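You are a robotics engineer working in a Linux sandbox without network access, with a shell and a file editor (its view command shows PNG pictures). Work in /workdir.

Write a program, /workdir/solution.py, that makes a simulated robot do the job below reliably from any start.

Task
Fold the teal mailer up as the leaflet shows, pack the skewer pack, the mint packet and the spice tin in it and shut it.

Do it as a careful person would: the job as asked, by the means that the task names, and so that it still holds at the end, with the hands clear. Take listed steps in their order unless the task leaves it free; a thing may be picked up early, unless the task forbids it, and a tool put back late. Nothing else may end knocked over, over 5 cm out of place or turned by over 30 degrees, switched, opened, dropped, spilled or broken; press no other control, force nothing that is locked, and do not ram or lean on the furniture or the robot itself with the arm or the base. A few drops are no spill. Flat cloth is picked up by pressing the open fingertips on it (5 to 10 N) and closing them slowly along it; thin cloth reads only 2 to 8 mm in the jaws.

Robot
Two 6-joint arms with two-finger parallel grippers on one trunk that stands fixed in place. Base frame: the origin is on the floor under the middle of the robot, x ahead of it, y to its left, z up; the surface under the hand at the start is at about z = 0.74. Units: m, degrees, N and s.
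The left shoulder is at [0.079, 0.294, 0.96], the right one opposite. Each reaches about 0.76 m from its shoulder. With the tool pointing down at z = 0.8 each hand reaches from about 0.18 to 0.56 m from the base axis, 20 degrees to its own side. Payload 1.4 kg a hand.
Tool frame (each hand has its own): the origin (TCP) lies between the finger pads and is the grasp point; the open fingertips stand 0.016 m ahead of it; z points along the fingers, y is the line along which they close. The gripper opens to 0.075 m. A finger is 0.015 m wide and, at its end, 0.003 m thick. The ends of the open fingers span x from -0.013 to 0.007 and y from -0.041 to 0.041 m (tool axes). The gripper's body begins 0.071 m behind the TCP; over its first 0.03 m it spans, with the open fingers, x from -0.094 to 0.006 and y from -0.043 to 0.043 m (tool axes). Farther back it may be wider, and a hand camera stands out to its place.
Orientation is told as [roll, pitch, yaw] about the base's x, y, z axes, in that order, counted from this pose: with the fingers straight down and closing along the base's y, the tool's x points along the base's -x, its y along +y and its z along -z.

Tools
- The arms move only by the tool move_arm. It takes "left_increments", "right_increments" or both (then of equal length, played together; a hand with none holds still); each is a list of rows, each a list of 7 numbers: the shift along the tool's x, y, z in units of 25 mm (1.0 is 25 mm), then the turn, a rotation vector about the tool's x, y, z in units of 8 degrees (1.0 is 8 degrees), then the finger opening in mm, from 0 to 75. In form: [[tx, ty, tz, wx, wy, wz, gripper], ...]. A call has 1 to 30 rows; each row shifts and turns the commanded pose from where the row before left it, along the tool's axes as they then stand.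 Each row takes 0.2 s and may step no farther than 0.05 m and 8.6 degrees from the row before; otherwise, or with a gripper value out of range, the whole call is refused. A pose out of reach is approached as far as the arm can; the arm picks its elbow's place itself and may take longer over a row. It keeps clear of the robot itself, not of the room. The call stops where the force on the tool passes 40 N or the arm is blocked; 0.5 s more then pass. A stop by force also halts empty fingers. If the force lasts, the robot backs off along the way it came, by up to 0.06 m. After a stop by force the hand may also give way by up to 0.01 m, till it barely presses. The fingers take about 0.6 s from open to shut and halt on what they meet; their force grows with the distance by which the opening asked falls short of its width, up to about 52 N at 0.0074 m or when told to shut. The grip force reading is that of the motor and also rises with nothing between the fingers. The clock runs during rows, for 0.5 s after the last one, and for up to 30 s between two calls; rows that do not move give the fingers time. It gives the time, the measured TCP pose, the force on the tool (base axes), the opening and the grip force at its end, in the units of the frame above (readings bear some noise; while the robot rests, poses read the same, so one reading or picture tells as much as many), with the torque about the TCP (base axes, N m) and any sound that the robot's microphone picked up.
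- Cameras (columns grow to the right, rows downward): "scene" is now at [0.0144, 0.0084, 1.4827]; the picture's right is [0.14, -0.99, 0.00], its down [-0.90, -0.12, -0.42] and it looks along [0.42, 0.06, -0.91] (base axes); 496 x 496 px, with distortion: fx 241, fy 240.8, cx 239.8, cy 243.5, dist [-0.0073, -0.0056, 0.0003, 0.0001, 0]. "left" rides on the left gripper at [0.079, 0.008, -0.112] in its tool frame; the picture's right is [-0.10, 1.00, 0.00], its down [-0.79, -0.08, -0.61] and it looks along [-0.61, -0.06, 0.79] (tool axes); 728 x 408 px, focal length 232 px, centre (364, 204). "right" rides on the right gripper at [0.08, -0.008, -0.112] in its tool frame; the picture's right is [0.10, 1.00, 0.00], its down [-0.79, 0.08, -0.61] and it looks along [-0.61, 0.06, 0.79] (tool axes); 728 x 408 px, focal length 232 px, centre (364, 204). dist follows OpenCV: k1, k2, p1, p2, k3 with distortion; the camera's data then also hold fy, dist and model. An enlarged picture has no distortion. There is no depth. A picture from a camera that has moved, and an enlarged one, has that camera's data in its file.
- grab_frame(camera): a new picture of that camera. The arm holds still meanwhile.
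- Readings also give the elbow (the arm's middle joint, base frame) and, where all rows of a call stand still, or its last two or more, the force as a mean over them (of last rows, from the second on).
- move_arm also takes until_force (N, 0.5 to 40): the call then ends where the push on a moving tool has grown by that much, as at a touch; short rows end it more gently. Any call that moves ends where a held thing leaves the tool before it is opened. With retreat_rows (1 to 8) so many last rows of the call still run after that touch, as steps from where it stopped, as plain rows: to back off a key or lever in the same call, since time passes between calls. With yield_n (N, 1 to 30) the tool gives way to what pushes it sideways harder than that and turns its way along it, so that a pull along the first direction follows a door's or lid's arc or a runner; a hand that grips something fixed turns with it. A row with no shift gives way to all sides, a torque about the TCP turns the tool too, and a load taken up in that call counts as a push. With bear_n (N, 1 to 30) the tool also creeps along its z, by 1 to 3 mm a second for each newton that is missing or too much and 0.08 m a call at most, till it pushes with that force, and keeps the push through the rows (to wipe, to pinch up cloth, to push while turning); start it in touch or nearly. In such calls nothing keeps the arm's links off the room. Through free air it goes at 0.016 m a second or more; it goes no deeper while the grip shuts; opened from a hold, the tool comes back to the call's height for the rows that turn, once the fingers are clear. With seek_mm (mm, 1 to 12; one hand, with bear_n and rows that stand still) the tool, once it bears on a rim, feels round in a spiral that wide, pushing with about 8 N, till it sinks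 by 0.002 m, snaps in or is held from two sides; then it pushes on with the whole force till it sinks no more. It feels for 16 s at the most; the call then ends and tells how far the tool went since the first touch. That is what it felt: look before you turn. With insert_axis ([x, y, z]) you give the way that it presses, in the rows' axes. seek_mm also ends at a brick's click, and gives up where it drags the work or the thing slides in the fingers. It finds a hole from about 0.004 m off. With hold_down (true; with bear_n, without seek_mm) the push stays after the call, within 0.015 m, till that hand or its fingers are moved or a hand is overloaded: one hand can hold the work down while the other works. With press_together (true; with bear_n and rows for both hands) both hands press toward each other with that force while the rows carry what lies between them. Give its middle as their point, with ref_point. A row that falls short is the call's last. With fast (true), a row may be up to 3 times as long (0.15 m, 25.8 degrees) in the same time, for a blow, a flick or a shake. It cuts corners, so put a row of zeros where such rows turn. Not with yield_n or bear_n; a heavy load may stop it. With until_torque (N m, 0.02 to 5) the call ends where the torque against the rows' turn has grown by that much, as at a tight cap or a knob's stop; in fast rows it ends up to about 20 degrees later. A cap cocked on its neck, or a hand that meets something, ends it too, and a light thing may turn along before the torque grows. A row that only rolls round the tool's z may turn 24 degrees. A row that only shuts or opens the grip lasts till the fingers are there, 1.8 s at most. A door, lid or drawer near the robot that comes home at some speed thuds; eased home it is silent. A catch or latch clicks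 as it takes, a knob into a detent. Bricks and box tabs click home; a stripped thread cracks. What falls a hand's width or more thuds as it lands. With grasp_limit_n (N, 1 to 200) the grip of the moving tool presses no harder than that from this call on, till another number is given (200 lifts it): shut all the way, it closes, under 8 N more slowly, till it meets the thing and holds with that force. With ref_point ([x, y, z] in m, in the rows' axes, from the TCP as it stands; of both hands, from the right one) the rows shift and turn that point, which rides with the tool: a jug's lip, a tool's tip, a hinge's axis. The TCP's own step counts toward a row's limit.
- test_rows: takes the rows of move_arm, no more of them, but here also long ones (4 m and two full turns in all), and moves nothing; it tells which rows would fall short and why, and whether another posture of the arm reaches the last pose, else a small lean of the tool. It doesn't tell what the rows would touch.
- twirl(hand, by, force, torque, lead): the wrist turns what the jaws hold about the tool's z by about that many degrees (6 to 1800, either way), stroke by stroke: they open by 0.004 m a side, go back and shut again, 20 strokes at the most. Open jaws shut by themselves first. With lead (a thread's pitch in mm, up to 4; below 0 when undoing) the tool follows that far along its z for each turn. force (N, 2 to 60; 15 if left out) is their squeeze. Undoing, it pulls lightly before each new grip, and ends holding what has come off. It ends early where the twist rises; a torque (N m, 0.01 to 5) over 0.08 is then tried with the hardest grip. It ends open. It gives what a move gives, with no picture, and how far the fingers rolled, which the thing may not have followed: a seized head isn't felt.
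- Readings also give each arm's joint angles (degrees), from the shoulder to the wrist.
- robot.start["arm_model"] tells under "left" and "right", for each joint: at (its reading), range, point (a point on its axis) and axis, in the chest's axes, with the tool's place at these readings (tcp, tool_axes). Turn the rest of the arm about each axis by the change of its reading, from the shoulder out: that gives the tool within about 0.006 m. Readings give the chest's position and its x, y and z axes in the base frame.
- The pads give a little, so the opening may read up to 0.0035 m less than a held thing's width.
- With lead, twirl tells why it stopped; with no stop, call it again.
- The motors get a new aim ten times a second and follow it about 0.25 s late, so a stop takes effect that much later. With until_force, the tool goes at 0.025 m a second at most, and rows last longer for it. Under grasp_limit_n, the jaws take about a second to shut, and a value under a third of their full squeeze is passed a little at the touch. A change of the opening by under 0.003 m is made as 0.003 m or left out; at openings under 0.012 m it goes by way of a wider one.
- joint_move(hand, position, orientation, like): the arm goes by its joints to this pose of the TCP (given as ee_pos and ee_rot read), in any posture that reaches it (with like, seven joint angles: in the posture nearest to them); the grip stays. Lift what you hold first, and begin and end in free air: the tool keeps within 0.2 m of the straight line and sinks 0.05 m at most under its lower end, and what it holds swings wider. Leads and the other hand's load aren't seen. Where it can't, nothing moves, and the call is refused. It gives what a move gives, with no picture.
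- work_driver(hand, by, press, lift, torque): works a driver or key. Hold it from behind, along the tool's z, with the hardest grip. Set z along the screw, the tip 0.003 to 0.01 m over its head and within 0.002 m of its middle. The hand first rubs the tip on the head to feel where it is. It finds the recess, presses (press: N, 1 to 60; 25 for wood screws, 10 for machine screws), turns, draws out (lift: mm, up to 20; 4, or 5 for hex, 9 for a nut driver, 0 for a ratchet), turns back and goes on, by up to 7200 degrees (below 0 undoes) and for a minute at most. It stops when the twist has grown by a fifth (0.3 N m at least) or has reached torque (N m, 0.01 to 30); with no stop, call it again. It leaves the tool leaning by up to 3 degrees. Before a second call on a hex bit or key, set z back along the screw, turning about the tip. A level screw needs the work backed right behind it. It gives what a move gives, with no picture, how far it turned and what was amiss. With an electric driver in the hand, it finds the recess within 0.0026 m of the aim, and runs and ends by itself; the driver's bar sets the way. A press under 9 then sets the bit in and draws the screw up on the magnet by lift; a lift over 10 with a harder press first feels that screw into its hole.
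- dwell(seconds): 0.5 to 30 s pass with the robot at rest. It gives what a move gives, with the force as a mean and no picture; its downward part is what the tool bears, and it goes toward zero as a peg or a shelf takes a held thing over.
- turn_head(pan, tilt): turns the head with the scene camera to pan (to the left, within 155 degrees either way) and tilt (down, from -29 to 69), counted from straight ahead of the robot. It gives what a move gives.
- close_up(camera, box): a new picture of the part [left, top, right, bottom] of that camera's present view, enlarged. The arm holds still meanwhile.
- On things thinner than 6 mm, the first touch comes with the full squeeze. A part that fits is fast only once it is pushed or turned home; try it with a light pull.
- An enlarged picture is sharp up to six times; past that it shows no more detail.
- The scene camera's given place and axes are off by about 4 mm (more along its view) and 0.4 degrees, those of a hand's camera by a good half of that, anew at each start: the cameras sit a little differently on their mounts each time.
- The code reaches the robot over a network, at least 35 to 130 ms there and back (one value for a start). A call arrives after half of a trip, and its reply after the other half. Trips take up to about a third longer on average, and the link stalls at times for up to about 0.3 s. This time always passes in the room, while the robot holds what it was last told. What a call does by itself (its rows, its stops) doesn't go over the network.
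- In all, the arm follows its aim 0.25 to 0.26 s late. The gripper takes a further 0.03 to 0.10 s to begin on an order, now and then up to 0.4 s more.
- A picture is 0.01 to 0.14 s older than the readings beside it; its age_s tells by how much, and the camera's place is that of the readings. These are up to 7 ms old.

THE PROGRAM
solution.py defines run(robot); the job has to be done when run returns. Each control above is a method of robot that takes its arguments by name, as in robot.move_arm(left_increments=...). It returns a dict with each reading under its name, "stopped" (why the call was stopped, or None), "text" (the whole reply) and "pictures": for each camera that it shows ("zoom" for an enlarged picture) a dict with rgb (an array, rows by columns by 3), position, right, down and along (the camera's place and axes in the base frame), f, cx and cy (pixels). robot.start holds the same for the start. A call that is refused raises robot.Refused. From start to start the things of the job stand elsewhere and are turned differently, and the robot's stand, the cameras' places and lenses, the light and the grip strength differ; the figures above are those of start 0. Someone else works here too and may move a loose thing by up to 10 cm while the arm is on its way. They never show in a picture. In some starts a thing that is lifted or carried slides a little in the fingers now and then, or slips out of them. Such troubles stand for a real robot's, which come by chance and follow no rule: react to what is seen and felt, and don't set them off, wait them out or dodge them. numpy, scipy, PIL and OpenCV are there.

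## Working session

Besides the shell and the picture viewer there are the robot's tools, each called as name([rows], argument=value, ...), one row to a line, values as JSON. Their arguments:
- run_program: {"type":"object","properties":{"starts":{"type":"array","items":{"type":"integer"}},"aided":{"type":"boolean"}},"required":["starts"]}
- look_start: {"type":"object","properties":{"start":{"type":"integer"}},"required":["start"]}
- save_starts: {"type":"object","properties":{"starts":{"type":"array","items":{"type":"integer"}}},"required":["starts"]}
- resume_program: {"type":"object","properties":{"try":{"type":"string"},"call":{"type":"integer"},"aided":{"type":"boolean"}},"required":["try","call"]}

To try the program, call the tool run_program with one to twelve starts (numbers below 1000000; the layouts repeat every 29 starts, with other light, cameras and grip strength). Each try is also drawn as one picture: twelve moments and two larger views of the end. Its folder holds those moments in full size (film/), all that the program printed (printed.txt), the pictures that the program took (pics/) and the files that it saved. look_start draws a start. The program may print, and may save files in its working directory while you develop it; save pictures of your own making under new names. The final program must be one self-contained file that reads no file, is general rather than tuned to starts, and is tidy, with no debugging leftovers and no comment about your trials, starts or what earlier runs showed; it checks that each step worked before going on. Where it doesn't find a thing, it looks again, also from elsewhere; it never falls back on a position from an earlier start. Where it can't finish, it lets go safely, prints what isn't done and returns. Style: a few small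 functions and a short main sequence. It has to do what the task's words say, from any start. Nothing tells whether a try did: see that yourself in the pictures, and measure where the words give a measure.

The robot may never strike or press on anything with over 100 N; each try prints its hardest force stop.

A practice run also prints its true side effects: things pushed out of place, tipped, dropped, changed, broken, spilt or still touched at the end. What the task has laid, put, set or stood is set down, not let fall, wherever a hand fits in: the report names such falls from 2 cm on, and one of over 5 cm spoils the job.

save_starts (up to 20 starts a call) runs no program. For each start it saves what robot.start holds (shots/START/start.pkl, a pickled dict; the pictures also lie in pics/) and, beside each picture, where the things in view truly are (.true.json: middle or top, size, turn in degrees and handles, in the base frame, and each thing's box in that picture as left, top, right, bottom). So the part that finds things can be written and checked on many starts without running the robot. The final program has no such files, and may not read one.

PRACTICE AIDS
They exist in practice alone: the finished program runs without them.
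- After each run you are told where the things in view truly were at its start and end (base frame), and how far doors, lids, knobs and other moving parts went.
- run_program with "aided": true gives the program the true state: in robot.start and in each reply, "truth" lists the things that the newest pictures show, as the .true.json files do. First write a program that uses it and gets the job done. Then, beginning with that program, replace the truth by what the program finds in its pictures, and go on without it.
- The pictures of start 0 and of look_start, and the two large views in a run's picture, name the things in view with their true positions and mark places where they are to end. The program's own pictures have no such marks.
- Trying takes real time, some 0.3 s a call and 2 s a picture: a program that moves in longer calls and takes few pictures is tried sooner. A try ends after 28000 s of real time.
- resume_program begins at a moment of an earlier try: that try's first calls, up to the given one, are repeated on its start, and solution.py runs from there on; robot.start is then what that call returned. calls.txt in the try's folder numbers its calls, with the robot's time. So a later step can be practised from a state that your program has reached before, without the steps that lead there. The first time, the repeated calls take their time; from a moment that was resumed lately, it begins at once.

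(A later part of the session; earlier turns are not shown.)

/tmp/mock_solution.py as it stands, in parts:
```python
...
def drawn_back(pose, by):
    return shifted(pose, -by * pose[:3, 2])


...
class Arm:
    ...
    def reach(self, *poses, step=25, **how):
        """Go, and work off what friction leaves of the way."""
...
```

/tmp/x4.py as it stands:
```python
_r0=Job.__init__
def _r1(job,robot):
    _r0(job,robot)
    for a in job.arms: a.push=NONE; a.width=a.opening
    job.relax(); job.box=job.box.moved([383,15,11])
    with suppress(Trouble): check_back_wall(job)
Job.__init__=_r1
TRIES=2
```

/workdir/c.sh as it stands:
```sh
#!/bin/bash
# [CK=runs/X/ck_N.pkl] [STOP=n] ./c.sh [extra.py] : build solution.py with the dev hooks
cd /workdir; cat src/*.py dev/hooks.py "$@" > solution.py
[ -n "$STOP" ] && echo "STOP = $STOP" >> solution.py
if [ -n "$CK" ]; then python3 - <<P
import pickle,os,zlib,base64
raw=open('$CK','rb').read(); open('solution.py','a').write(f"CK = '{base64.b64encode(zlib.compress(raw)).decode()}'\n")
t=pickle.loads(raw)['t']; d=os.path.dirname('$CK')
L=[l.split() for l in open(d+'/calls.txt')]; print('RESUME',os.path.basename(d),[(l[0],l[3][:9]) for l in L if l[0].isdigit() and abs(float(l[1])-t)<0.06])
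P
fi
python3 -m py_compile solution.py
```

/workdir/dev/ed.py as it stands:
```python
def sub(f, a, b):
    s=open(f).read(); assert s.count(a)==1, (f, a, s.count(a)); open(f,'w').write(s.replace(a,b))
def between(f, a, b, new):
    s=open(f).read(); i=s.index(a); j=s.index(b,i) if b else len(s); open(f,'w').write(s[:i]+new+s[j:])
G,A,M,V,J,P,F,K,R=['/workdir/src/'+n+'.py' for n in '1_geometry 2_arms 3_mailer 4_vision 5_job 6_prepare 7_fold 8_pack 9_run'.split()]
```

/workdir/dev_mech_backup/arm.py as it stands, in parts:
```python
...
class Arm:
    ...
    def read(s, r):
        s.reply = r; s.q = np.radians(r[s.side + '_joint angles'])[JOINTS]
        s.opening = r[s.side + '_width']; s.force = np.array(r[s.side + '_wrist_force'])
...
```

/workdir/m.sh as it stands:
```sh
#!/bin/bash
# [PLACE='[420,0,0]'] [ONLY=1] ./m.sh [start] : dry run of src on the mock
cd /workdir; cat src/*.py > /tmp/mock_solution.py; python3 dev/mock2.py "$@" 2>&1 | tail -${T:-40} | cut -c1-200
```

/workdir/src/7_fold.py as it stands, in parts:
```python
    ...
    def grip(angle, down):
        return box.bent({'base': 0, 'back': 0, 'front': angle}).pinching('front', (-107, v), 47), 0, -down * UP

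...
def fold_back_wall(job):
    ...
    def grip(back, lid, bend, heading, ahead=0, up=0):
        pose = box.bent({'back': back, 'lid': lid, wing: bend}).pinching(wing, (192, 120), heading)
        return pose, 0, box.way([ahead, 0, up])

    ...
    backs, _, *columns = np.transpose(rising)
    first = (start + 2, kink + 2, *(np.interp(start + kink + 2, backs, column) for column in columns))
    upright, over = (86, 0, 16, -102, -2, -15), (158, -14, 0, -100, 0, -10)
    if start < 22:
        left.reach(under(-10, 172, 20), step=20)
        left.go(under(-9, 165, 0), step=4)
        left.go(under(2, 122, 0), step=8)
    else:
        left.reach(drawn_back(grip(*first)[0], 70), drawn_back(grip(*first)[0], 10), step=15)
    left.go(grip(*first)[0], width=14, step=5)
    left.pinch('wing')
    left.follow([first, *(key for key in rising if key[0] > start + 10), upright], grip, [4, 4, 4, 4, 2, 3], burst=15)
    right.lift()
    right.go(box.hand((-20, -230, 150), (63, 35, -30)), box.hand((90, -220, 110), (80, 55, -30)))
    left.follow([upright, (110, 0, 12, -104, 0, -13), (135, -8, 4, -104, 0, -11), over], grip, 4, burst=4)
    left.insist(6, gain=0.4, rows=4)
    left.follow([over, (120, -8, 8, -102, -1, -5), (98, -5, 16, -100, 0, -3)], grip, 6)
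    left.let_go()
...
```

```bash
cd /workdir && cat runs/109_start125/log.txt | grep -v 'reach:' | cut -c1-150 | head -60
```

```text
  389 relax:402<_r1:1945 | x=418 y=34 yaw=4 skx=342 sky=-409 skz=748 skw=-146 mix=492 miy=458 miz=748 miw=101 spx=381 spy=463 spz=748 spw=-179
  390 relax:402<_r1:1945 |
390 LOOK check_back_wall:1302<_r1:1946 [416.8  25.9   3.5] d-1,-8,0 front=83 back=86 lBE=-12 lW=12 rBE=-12 | 
390 STEP 4 fold the back wall
  404 stand_by:877<get_ready:1152 L p-44,214,135 e-4,-1,-5 w0 F-6,-2,0 R p-41,-220,139 e-1,-5,-1 w0 F-5,1,0 | lBE=-11 lW=12
  406 fold_back_wall:1262 L p171,227,155 e1,-3,-5 w40 F-8,-5,0 | rBE=-11
  410 pin:1164<fold_back_wall:1264 R p9,-15,153 e1,3,3 w0 F-9,-8,-3 | front=83 back=86
  415 press:290<pin:1165 R p5,-17,1 e-3,1,-4 w0 F-4,-2,19 |
415 LOOK look_again:1171<fold_back_wall:1265 [417.   26.2   3.5] d-1,-8,0 front=83 back=86 lBE=-12 lW=12 rBE=-12 | 
  424 fold_back_wall:1287 L p50,111,130 e-5,-7,-2 w14 F-5,3,3 |
  426 pinch:301<fold_back_wall:1288 L p50,111,130 e-5,-8,-2 w0 F-6,1,4 |
TROUBLE the fingers missed the wing pinch:302<fold_back_wall:1288
  426 ease:294<retreat:1816 L p50,110,130 e-5,-9,-2 w0 F-6,2,2 |
  428 in_place:371<grip:306 L p50,111,131 e-4,-8,-1 w14 F0,1,1 |
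  429 retreat:1819 L p46,151,144 e2,0,5 w14 F0,-4,-5 |
  431 in_place:371<grip:306 L p44,150,143 e0,-1,4 w56 F1,2,1 |
  432 retreat:1819 L p39,185,151 e5,2,5 w56 F1,-3,-4 |
  433 ease:294<lift:297 L p33,185,149 e-1,1,3 w56 F0,-2,-4 |
  434 lift:298<retreat:1822 L p34,183,202 e1,0,5 w56 F0,-1,-4 |
  435 ease:294<lift:297 L p34,183,201 e0,0,5 w56 F0,-3,-4 |
  436 lift:298<retreat:1822 L p37,184,254 e3,0,8 w56 F0,-3,-2 |
  437 ease:294<retreat:1816 R p8,-17,5 e0,1,0 w0 F0,2,6 |
  438 in_place:371<grip:306 R p13,-15,7 e5,3,2 w14 F0,1,4 |
  439 retreat:1819 R p2,-26,40 e1,4,3 w14 F5,6,-1 |
  440 in_place:371<grip:306 R p-2,-30,37 e-4,0,0 w56 F5,6,-2 |
  441 retreat:1819 R p-4,-40,69 e0,1,-1 w56 F4,5,-2 |
  442 ease:294<lift:297 R p-7,-42,68 e-3,-1,-2 w56 F3,4,-2 |
  443 lift:298<retreat:1822 R p4,-34,129 e9,7,9 w56 F-2,0,-2 |
  444 ease:294<lift:297 R p-1,-38,128 e3,3,8 w56 F1,1,-2 |
  445 lift:298<retreat:1822 R p1,-37,177 e5,5,7 w56 F-1,0,-3 |
  446 ease:294<lift:297 R p-4,-41,176 e0,1,6 w56 F-1,-1,-3 |
  447 lift:298<retreat:1822 R p1,-38,226 e5,4,6 w56 F-9,-6,-4 |
  454 stand_back:870<retreat:1824 L p-238,521,217 e-2,-4,-1 w56 F1,0,-3 R p-268,-542,220 e28,-2,2 w56 F3,-7,3 q-62,6,98,74,90,-4 sent-68,3,101,76,91,1
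  455 stand_back:870<retreat:1824 L p-238,521,217 e-2,-4,-1 w56 F1,-1,-4 R p-300,-540,222 e-4,0,3 w56 F3,-6,3 |
455 LOOK check_back_wall:1302 [415.9  26.    3.4] d-1,-9,-1 front=83 back=66 lBE=-12 lW=12 rBE=-12 | 
TROUBLE the back wall does not stand check_back_wall:1302
  460 ease:294<retreat:1816 L p-239,522,218 e-2,-3,0 w56 F1,1,-4 |
  461 in_place:371<grip:306 L p-239,522,218 e-2,-3,0 w75 F1,0,-4 |
  462 retreat:1819 L p-238,522,250 e-1,-1,-3 w75 F-2,-6,-4 |
  463 in_place:371<grip:306 L p-240,519,250 e-2,-4,-3 w75 F-1,-7,-3 |
  464 retreat:1819 L p-240,518,292 e-1,-3,4 w75 F1,-2,-3 |
  465 ease:294<retreat:1816 R p-299,-539,221 e-5,1,3 w56 F3,-6,1 |
  467 in_place:371<grip:306 R p-298,-540,221 e-4,1,2 w75 F1,0,0 |
  468 retreat:1819 R p-294,-545,256 e-1,-4,3 w75 F-1,0,-4 |
  469 in_place:371<grip:306 R p-295,-542,258 e-2,0,4 w75 F-3,0,-5 |
  470 retreat:1819 R p-294,-537,293 e-2,5,5 w75 F-2,2,-5 |
  471 stand_back:870<retreat:1824 L p-234,519,212 e2,-5,-7 w75 F-1,1,1 R p-295,-544,213 e-1,-3,-5 w75 F1,0,3 |
  475 stand_by:877<get_ready:1152 L p-45,205,133 e-5,-11,-7 w0 F-6,0,0 R p-44,-215,135 e-4,0,-5 w0 F-6,0,-2 |
  477 fold_back_wall:1262 L p169,225,157 e-1,-5,-3 w40 F-9,-4,1 |
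  480 pin:1164<fold_back_wall:1264 R p8,-18,153 e0,0,3 w0 F-9,-7,-3 |
  487 press:290<pin:1165 R p4,-18,2 e-4,0,-3 w0 F0,0,19 |
487 LOOK look_again:1171<fold_back_wall:1265 [415.9  26.3   3.4] d-1,-9,-1 front=83 back=66 lBE=-12 lW=12 rBE=-12 | 
  495 fold_back_wall:1287 L p99,122,127 e2,4,0 w14 F-8,2,3 | lW=10
  496 pinch:301<fold_back_wall:1288 L p100,121,129 e3,3,2 w0 F-7,1,4 |
TROUBLE the fingers missed the wing pinch:302<fold_back_wall:1288
  497 ease:294<retreat:1816 L p100,121,128 e3,3,1 w0 F-7,1,2 |
  499 in_place:371<grip:306 L p101,122,129 e4,4,2 w14 F0,0,0 |
  500 retreat:1819 L p90,154,140 e4,4,4 w14 F7,1,-4 |
  502 in_place:371<grip:306 L p89,154,138 e3,4,3 w56 F2,1,0 |
  503 retreat:1819 L p84,188,150 e9,6,6 w56 F0,-3,-4 |
```

```bash
cd /workdir && awk '$1>=415 && $1<=426 || $1>=487 && $1<=496' runs/109_start125/log.txt | cut -c1-170; ls runs/109_start125/film | head -20
```

```text
  415 press:290<pin:1165 R p5,-17,1 e-3,1,-4 w0 F-4,-2,19 |
415 LOOK look_again:1171<fold_back_wall:1265 [417.   26.2   3.5] d-1,-8,0 front=83 back=86 lBE=-12 lW=12 rBE=-12 | 
  420 reach:267<fold_back_wall:1286 L p55,139,130 e3,11,-4 w40 F-4,5,3 | back=73 lW=25
  420 reach:275<fold_back_wall:1286 L p55,129,134 e4,1,0 w40 F-2,4,3 | back=66 lW=36
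  421 reach:275<fold_back_wall:1286 L p49,127,135 e-2,-1,2 w40 F-4,-2,3 | lW=12
  422 reach:275<fold_back_wall:1286 L p49,128,133 e-2,0,-1 w40 F-4,0,2 |
  423 reach:275<fold_back_wall:1286 L p51,128,132 e0,1,-2 w40 F-3,2,3 |
  424 fold_back_wall:1287 L p50,111,130 e-5,-7,-2 w14 F-5,3,3 |
  426 pinch:301<fold_back_wall:1288 L p50,111,130 e-5,-8,-2 w0 F-6,1,4 |
  426 ease:294<retreat:1816 L p50,110,130 e-5,-9,-2 w0 F-6,2,2 |
  487 press:290<pin:1165 R p4,-18,2 e-4,0,-3 w0 F0,0,19 |
487 LOOK look_again:1171<fold_back_wall:1265 [415.9  26.3   3.4] d-1,-9,-1 front=83 back=66 lBE=-12 lW=12 rBE=-12 | 
  491 reach:267<fold_back_wall:1286 L p84,115,127 e-10,-12,-2 w40 F-9,0,4 q-2,35,115,-20,23,-19 sent-2,36,114,-21,24,-18 |
  492 reach:275<fold_back_wall:1286 L p94,120,130 e0,-7,0 w40 F-8,-2,3 | lW=8
  493 reach:275<fold_back_wall:1286 L p92,126,128 e-2,-1,-1 w40 F8,-1,-4 | back=64
  494 reach:275<fold_back_wall:1286 L p93,128,129 e-1,1,0 w40 F0,-4,-4 |
  495 fold_back_wall:1287 L p99,122,127 e2,4,0 w14 F-8,2,3 | lW=10
  496 pinch:301<fold_back_wall:1288 L p100,121,129 e3,3,2 w0 F-7,1,4 |
00_295s.png
01_311s.png
02_327s.png
03_345s.png
04_366s.png
05_387s.png
06_432s.png
07_455s.png
08_480s.png
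09_506s.png
10_533s.png
11_543s.png
```

View /workdir/runs/109_start125/film.png

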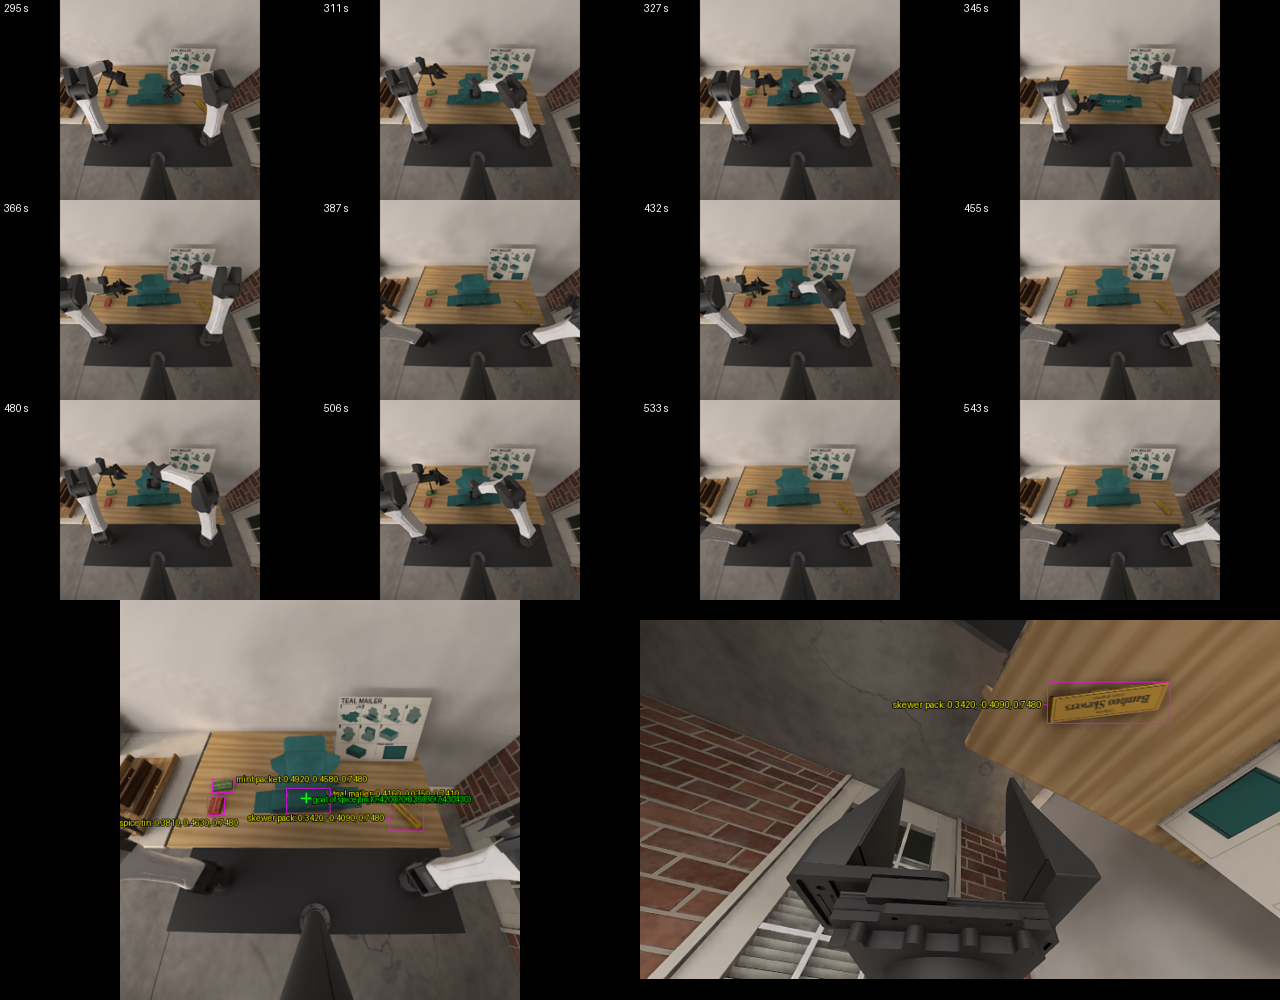

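```bash
cd /workdir && cat > /tmp/e.py <<'E'
exec(open('dev/ed.py').read())
sub(F,"""        left.reach(drawn_back(grip(*first)[0], 70), drawn_back(grip(*first)[0], 10), step=15)
""","""        astride = grip(start, kink, box.angles[wing], first[3])[0]
        left.reach(drawn_back(astride, 70), drawn_back(astride, 10), step=15, width=65)
""")
E
python3 /tmp/e.py
cat >> /tmp/x4.py <<'E'
_fbw=fold_back_wall
E
CK=runs/102_start125/ck_4.pkl STOP=5 ./c.sh /tmp/x4.py; grep -n "STATE" dev/mock2.py | head
```

```text
RESUME 102_start125 [('203', 'move_arm')]
```

resume_program(try="102_start125", call=257, aided=true)

```text
start 125: the program ran to its end; ended at 455 s after 39 calls; force stops 0; side effects: none; picture: runs/110_start125/film.png
truly, at the start (base frame, m): teal mailer middle [0.476, 0.097, 0.741], turned -56.0 degrees; skewer pack middle [0.321, -0.259, 0.748], turned -145.0 degrees; teal mailer inside top [0.479, 0.099, 0.743], turned -56.0 degrees; mint packet middle [0.425, 0.354, 0.748], turned 98.0 degrees; spice tin middle [0.381, 0.456, 0.748], turned 173.0 degrees; teal mailer left inner wall middle [0.354, 0.275, 0.741], turned to 0.0 degrees (shut 90.0, open 0.0); teal mailer left wall top middle [0.376, 0.244, 0.741], turned to 0.0 degrees (shut 90.0, open 0.0); teal mailer left outer wall middle [0.398, 0.212, 0.741], turned to 0.0 degrees (shut 90.0, open 0.0); teal mailer left back ear middle [0.483, 0.256, 0.741], turned to 0.0 degrees (shut 90.0, open 0.0); teal mailer left front ear middle [0.325, 0.148, 0.741], turned to -0.0 degrees (shut 90.0, open 0.0); teal mailer front wall middle [0.396, 0.042, 0.741], turned to 0.0 degrees (shut 90.0, open 0.0); teal mailer left lid wing middle [0.569, 0.303, 0.741], turned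 to 0.0 degrees (shut 90.0, open 0.0); teal mailer right front ear middle [0.468, -0.063, 0.741], turned to 0.0 degrees (shut 90.0, open 0.0); teal mailer back wall middle [0.556, 0.151, 0.741], turned to 0.0 degrees (shut 90.0, open 0.0); teal mailer lid middle [0.635, 0.205, 0.741], turned to 0.0 degrees (shut 90.0, open 0.0); teal mailer right outer wall middle [0.554, -0.018, 0.741], turned to 0.0 degrees (shut 90.0, open 0.0)
truly, at the end (base frame, m): teal mailer middle [0.416, 0.032, 0.741], turned -86.0 degrees; skewer pack middle [0.342, -0.409, 0.748], turned -146.0 degrees; teal mailer inside top [0.42, 0.032, 0.743], turned -86.0 degrees; mint packet middle [0.492, 0.458, 0.748], turned 101.0 degrees; spice tin middle [0.381, 0.463, 0.748], turned -179.0 degrees; teal mailer left lid wing middle [0.472, 0.154, 0.873], turned to 12.2 degrees (shut 90.0, open 0.0); teal mailer right lid wing middle [0.495, -0.081, 0.872], turned to 0.3 degrees (shut 90.0, open 0.0); teal mailer right back ear middle [0.495, -0.09, 0.775], turned to -12.1 degrees (shut 90.0, open 0.0); teal mailer left back ear middle [0.476, 0.164, 0.775], turned to -12.0 degrees (shut 90.0, open 0.0); teal mailer left wall top middle [0.403, 0.209, 0.742], turned to 0.4 degrees (shut 90.0, open 0.0); teal mailer right inner wall middle [0.432, -0.184, 0.742], turned to 0.0 degrees (shut 90.0, open 0.0); teal mailer left inner wall middle [0.4, 0.247, 0.742], turned to 0.1 degrees (shut 90.0, open 0.0); teal mailer left outer wall middle [0.406, 0.17, 0.742], turned to 0.2 degrees (shut 90.0, open 0.0); teal mailer right wall top middle [0.429, -0.146, 0.742], turned to 0.0 degrees (shut 90.0, open 0.0); teal mailer left front ear middle [0.341, 0.154, 0.775], turned to -0.2 degrees (shut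 90.0, open 0.0); teal mailer right outer wall middle [0.426, -0.107, 0.742], turned to 0.1 degrees (shut 90.0, open 0.0)
truly, parts that move: teal mailer left inner wall turns from 90 (shut) to 0 (open) degrees: 0 at the start, 0 to 0.1 on the way, 0.1 at the end; teal mailer left wall top turns from 90 (shut) to 0 (open) degrees: 0 at the start, 0 to 0.5 on the way, 0.4 at the end; teal mailer left outer wall turns from 90 (shut) to 0 (open) degrees: 0 at the start, 0 to 2.2 on the way, 0.2 at the end; teal mailer left back ear turns from 90 (shut) to 0 (open) degrees: 0 at the start, -27 to 0 on the way, -12 at the end; teal mailer left front ear turns from 90 (shut) to 0 (open) degrees: -0 at the start, -0.2 to -0 on the way, -0.2 at the end; teal mailer front wall turns from 90 (shut) to 0 (open) degrees: 0 at the start, 0 to 82.8 on the way, 82.6 at the end; teal mailer left lid wing turns from 90 (shut) to 0 (open) degrees: 0 at the start, 0 to 18.8 on the way, 12.2 at the end; teal mailer right front ear turns from 90 (shut) to 0 (open) degrees: 0 at the start, -1 to 0 on the way, -0.9 at the end
Not done: centre the mailer, fold the left ears, fold the right ears, square the walls up, lock the left wall, lock the right wall, pack the skewer pack, pack the mint packet, pack the spice tin, fold the tuck flap, fold the left wing, fold the right wing, shut the lid
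```

```bash
cd /workdir && cat runs/110_start125/log.txt | cut -c1-150 | sed -n 9,50p
```

```text
  413 reach:275<press:288 R p9,-17,19 e1,1,0 w0 F-7,-4,1 |
  415 press:290<pin:1165 R p4,-16,1 e-4,2,-4 w0 F-4,-1,18 |
415 LOOK look_again:1171<fold_back_wall:1265 [417.   26.2   3.5] d-1,-8,0 front=83 back=86 lBE=-12 lW=12 rBE=-12 | 
  420 reach:267<fold_back_wall:1287 L p55,129,130 e-7,0,-4 w65 F0,3,3 |
  421 reach:275<fold_back_wall:1287 L p64,128,136 e1,-1,2 w65 F5,3,-3 |
  422 reach:275<fold_back_wall:1287 L p60,130,131 e-2,1,-4 w65 F-8,-4,2 |
  422 reach:275<fold_back_wall:1287 L p59,128,132 e-3,-1,-3 w65 F-6,-1,3 |
  423 reach:275<fold_back_wall:1287 L p64,128,138 e2,-1,3 w65 F-7,-1,3 |
  424 reach:275<fold_back_wall:1287 L p63,129,133 e1,0,-1 w65 F1,3,2 |
  425 fold_back_wall:1288 L p50,120,125 e-4,2,-6 w14 F6,2,-4 | back=89
  427 pinch:301<fold_back_wall:1289 L p53,120,128 e-2,1,-4 w2 F6,2,0 | lW=19
  428 follow:323<fold_back_wall:1290 L p61,120,125 e-2,1,-7 w2 F-2,-2,13 | back=85 lW=16
  429 ease:294<lift:297 R p8,-16,5 e0,3,0 w0 F-3,-1,7 |
  431 lift:298<fold_back_wall:1291 R p14,-12,115 e6,6,10 w0 F-1,0,-3 |
  434 fold_back_wall:1292 R p92,-222,106 e2,-2,-4 w0 F-9,2,0 |
  435 follow:323<fold_back_wall:1293 L p22,121,121 e-10,2,-8 w2 F3,3,7 | lid=-11 lW=14
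  436 follow:323<fold_back_wall:1293 L p-4,120,109 e-10,1,-10 w2 F0,1,11 | lid=-13 lW=11
  438 follow:323<fold_back_wall:1293 L p-24,120,96 e-8,1,-10 w2 F1,-1,8 | lW=6
  439 follow:323<fold_back_wall:1293 L p-38,122,82 e-2,2,-5 w2 F0,-1,10 | lid=-9 lBE=-13 lW=4 rBE=-13 x=416
  441 follow:323<fold_back_wall:1293 L p-48,120,68 e5,0,5 w2 F-2,2,13 | lid=3 lBE=-19 rBE=-19 x=409 y=29 yaw=-1
  442 insist:284<fold_back_wall:1294 L p-48,121,66 e4,1,3 w2 F-3,-2,9 | lBE=-23 rBE=-23
  443 insist:284<fold_back_wall:1294 L p-49,121,65 e3,1,2 w2 F-2,-3,8 | lid=1 lBE=-25 rBE=-25
  445 insist:284<fold_back_wall:1294 L p-51,120,65 e1,0,1 w2 F-1,1,7 |
  446 insist:284<fold_back_wall:1294 L p-51,120,65 e1,0,2 w2 F-1,2,9 |
  447 insist:284<fold_back_wall:1294 L p-50,120,65 e2,0,2 w2 F-2,2,7 | lBE=-27 rBE=-27
  449 insist:284<fold_back_wall:1294 L p-50,120,65 e2,0,2 w2 F-2,-1,8 |
  452 follow:323<fold_back_wall:1295 L p42,122,126 e2,3,-5 w2 F-4,2,4 | lBE=-12 lO=2 lW=17 rBE=-12 x=417 y=31 yaw=3 base=3
  452 ease:294<let_go:309 L p44,122,127 e3,3,-4 w2 F-3,1,0 |
  454 let_go:310<fold_back_wall:1296 L p44,122,127 e3,3,-4 w40 F-3,1,-1 | lO=0 lW=12 base=0
  455 let_go:311<fold_back_wall:1296 L p28,174,143 e4,-2,3 w40 F1,-3,-5 |
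455 LOOK check_back_wall:1303 [414.6  23.4   4. ] d-1,-9,0 front=82 back=86 lBE=-13 lW=12 rBE=-13 | 
```

```bash
cd /workdir && ./m.sh 3 2>&1 | tail -14; ./c.sh
```

```text
push_flap hit ('wing', 1) 3 left body 12 at 1320<push_ears:1339,1321<push_ears:1339
glide arms 11 l3-l3 at 329
press_home arms 18 l3-l3 at 1472
press_home hit ('inner', 1) 1 left body 90 at 1472
press_home hit ('outer', 1) 2 left body 90 at 1472
press_home hit ('top', 1) 3 left body 90 at 1472
fold_side_wall hit ('outer', 1) 2 left body 90 at 1508
fold_side_wall hit ('top', 1) 3 left body 90 at 1508
press_home hit ('inner', -1) 1 right body 90 at 1472
press_home hit ('outer', -1) 2 right body 90 at 1472
press_home hit ('top', -1) 3 right body 90 at 1472
fold_side_wall hit ('outer', -1) 2 right body 90 at 1508
fold_side_wall hit ('top', -1) 3 right body 90 at 1508
mock ok 895 s
```

```bash
cd /workdir && (T=100 ./m.sh 3 > /tmp/new.txt 2>&1); cat src_101/*.py > /tmp/mock_solution.py; python3 dev/mock2.py 3 2>&1 | tail -100 | cut -c1-200 > /tmp/old.txt; diff <(sed 's/ at [0-9<,a-z_:]*$//' /tmp/old.txt) <(sed 's/ at [0-9<,a-z_:]*$//' /tmp/new.txt)
```

```text
7c7,8
< push_flap arms 14 body-cam
---
> push_flap arms 14 cam-body
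> push_flap hit ('wing', 1) 3 left body 12
```

```bash
cd /workdir && grep -n "hit" dev/mock2.py | cut -c1-260
```

```text
32:                    if len(Y) and panel.covers(Y).any(): note(f'hit {nme}', abs(Y[panel.covers(Y), 2] - 1.5).min(), 5, a.name + ' ' + k + f' {box.angles[nme]:.0f}' + (str(box.local(X).min(0).round())+str(box.local(X).max(0).round())+str(round(box.angles['ba
94:        if kind.startswith('hit') and os.environ.get('NOHIT'): continue
95:        if kind.startswith('hit') and 'finger' in what and not os.environ.get('ALL') and not k.startswith(('stand_', 'over_wall', 'unpin', 'check_')): continue
```

```bash
cd /workdir && ./c.sh && tail -3 solution.py | cut -c1-100; rm -rf src_111; cp -r src src_111
```

```text
    job.scene = View.__new__(View); job.scene.__dict__.update(ck['scene'])
    for a, d in zip(job.arms, ck['arms']): a.__dict__.update(d)
Job.__init__ = _resume
```

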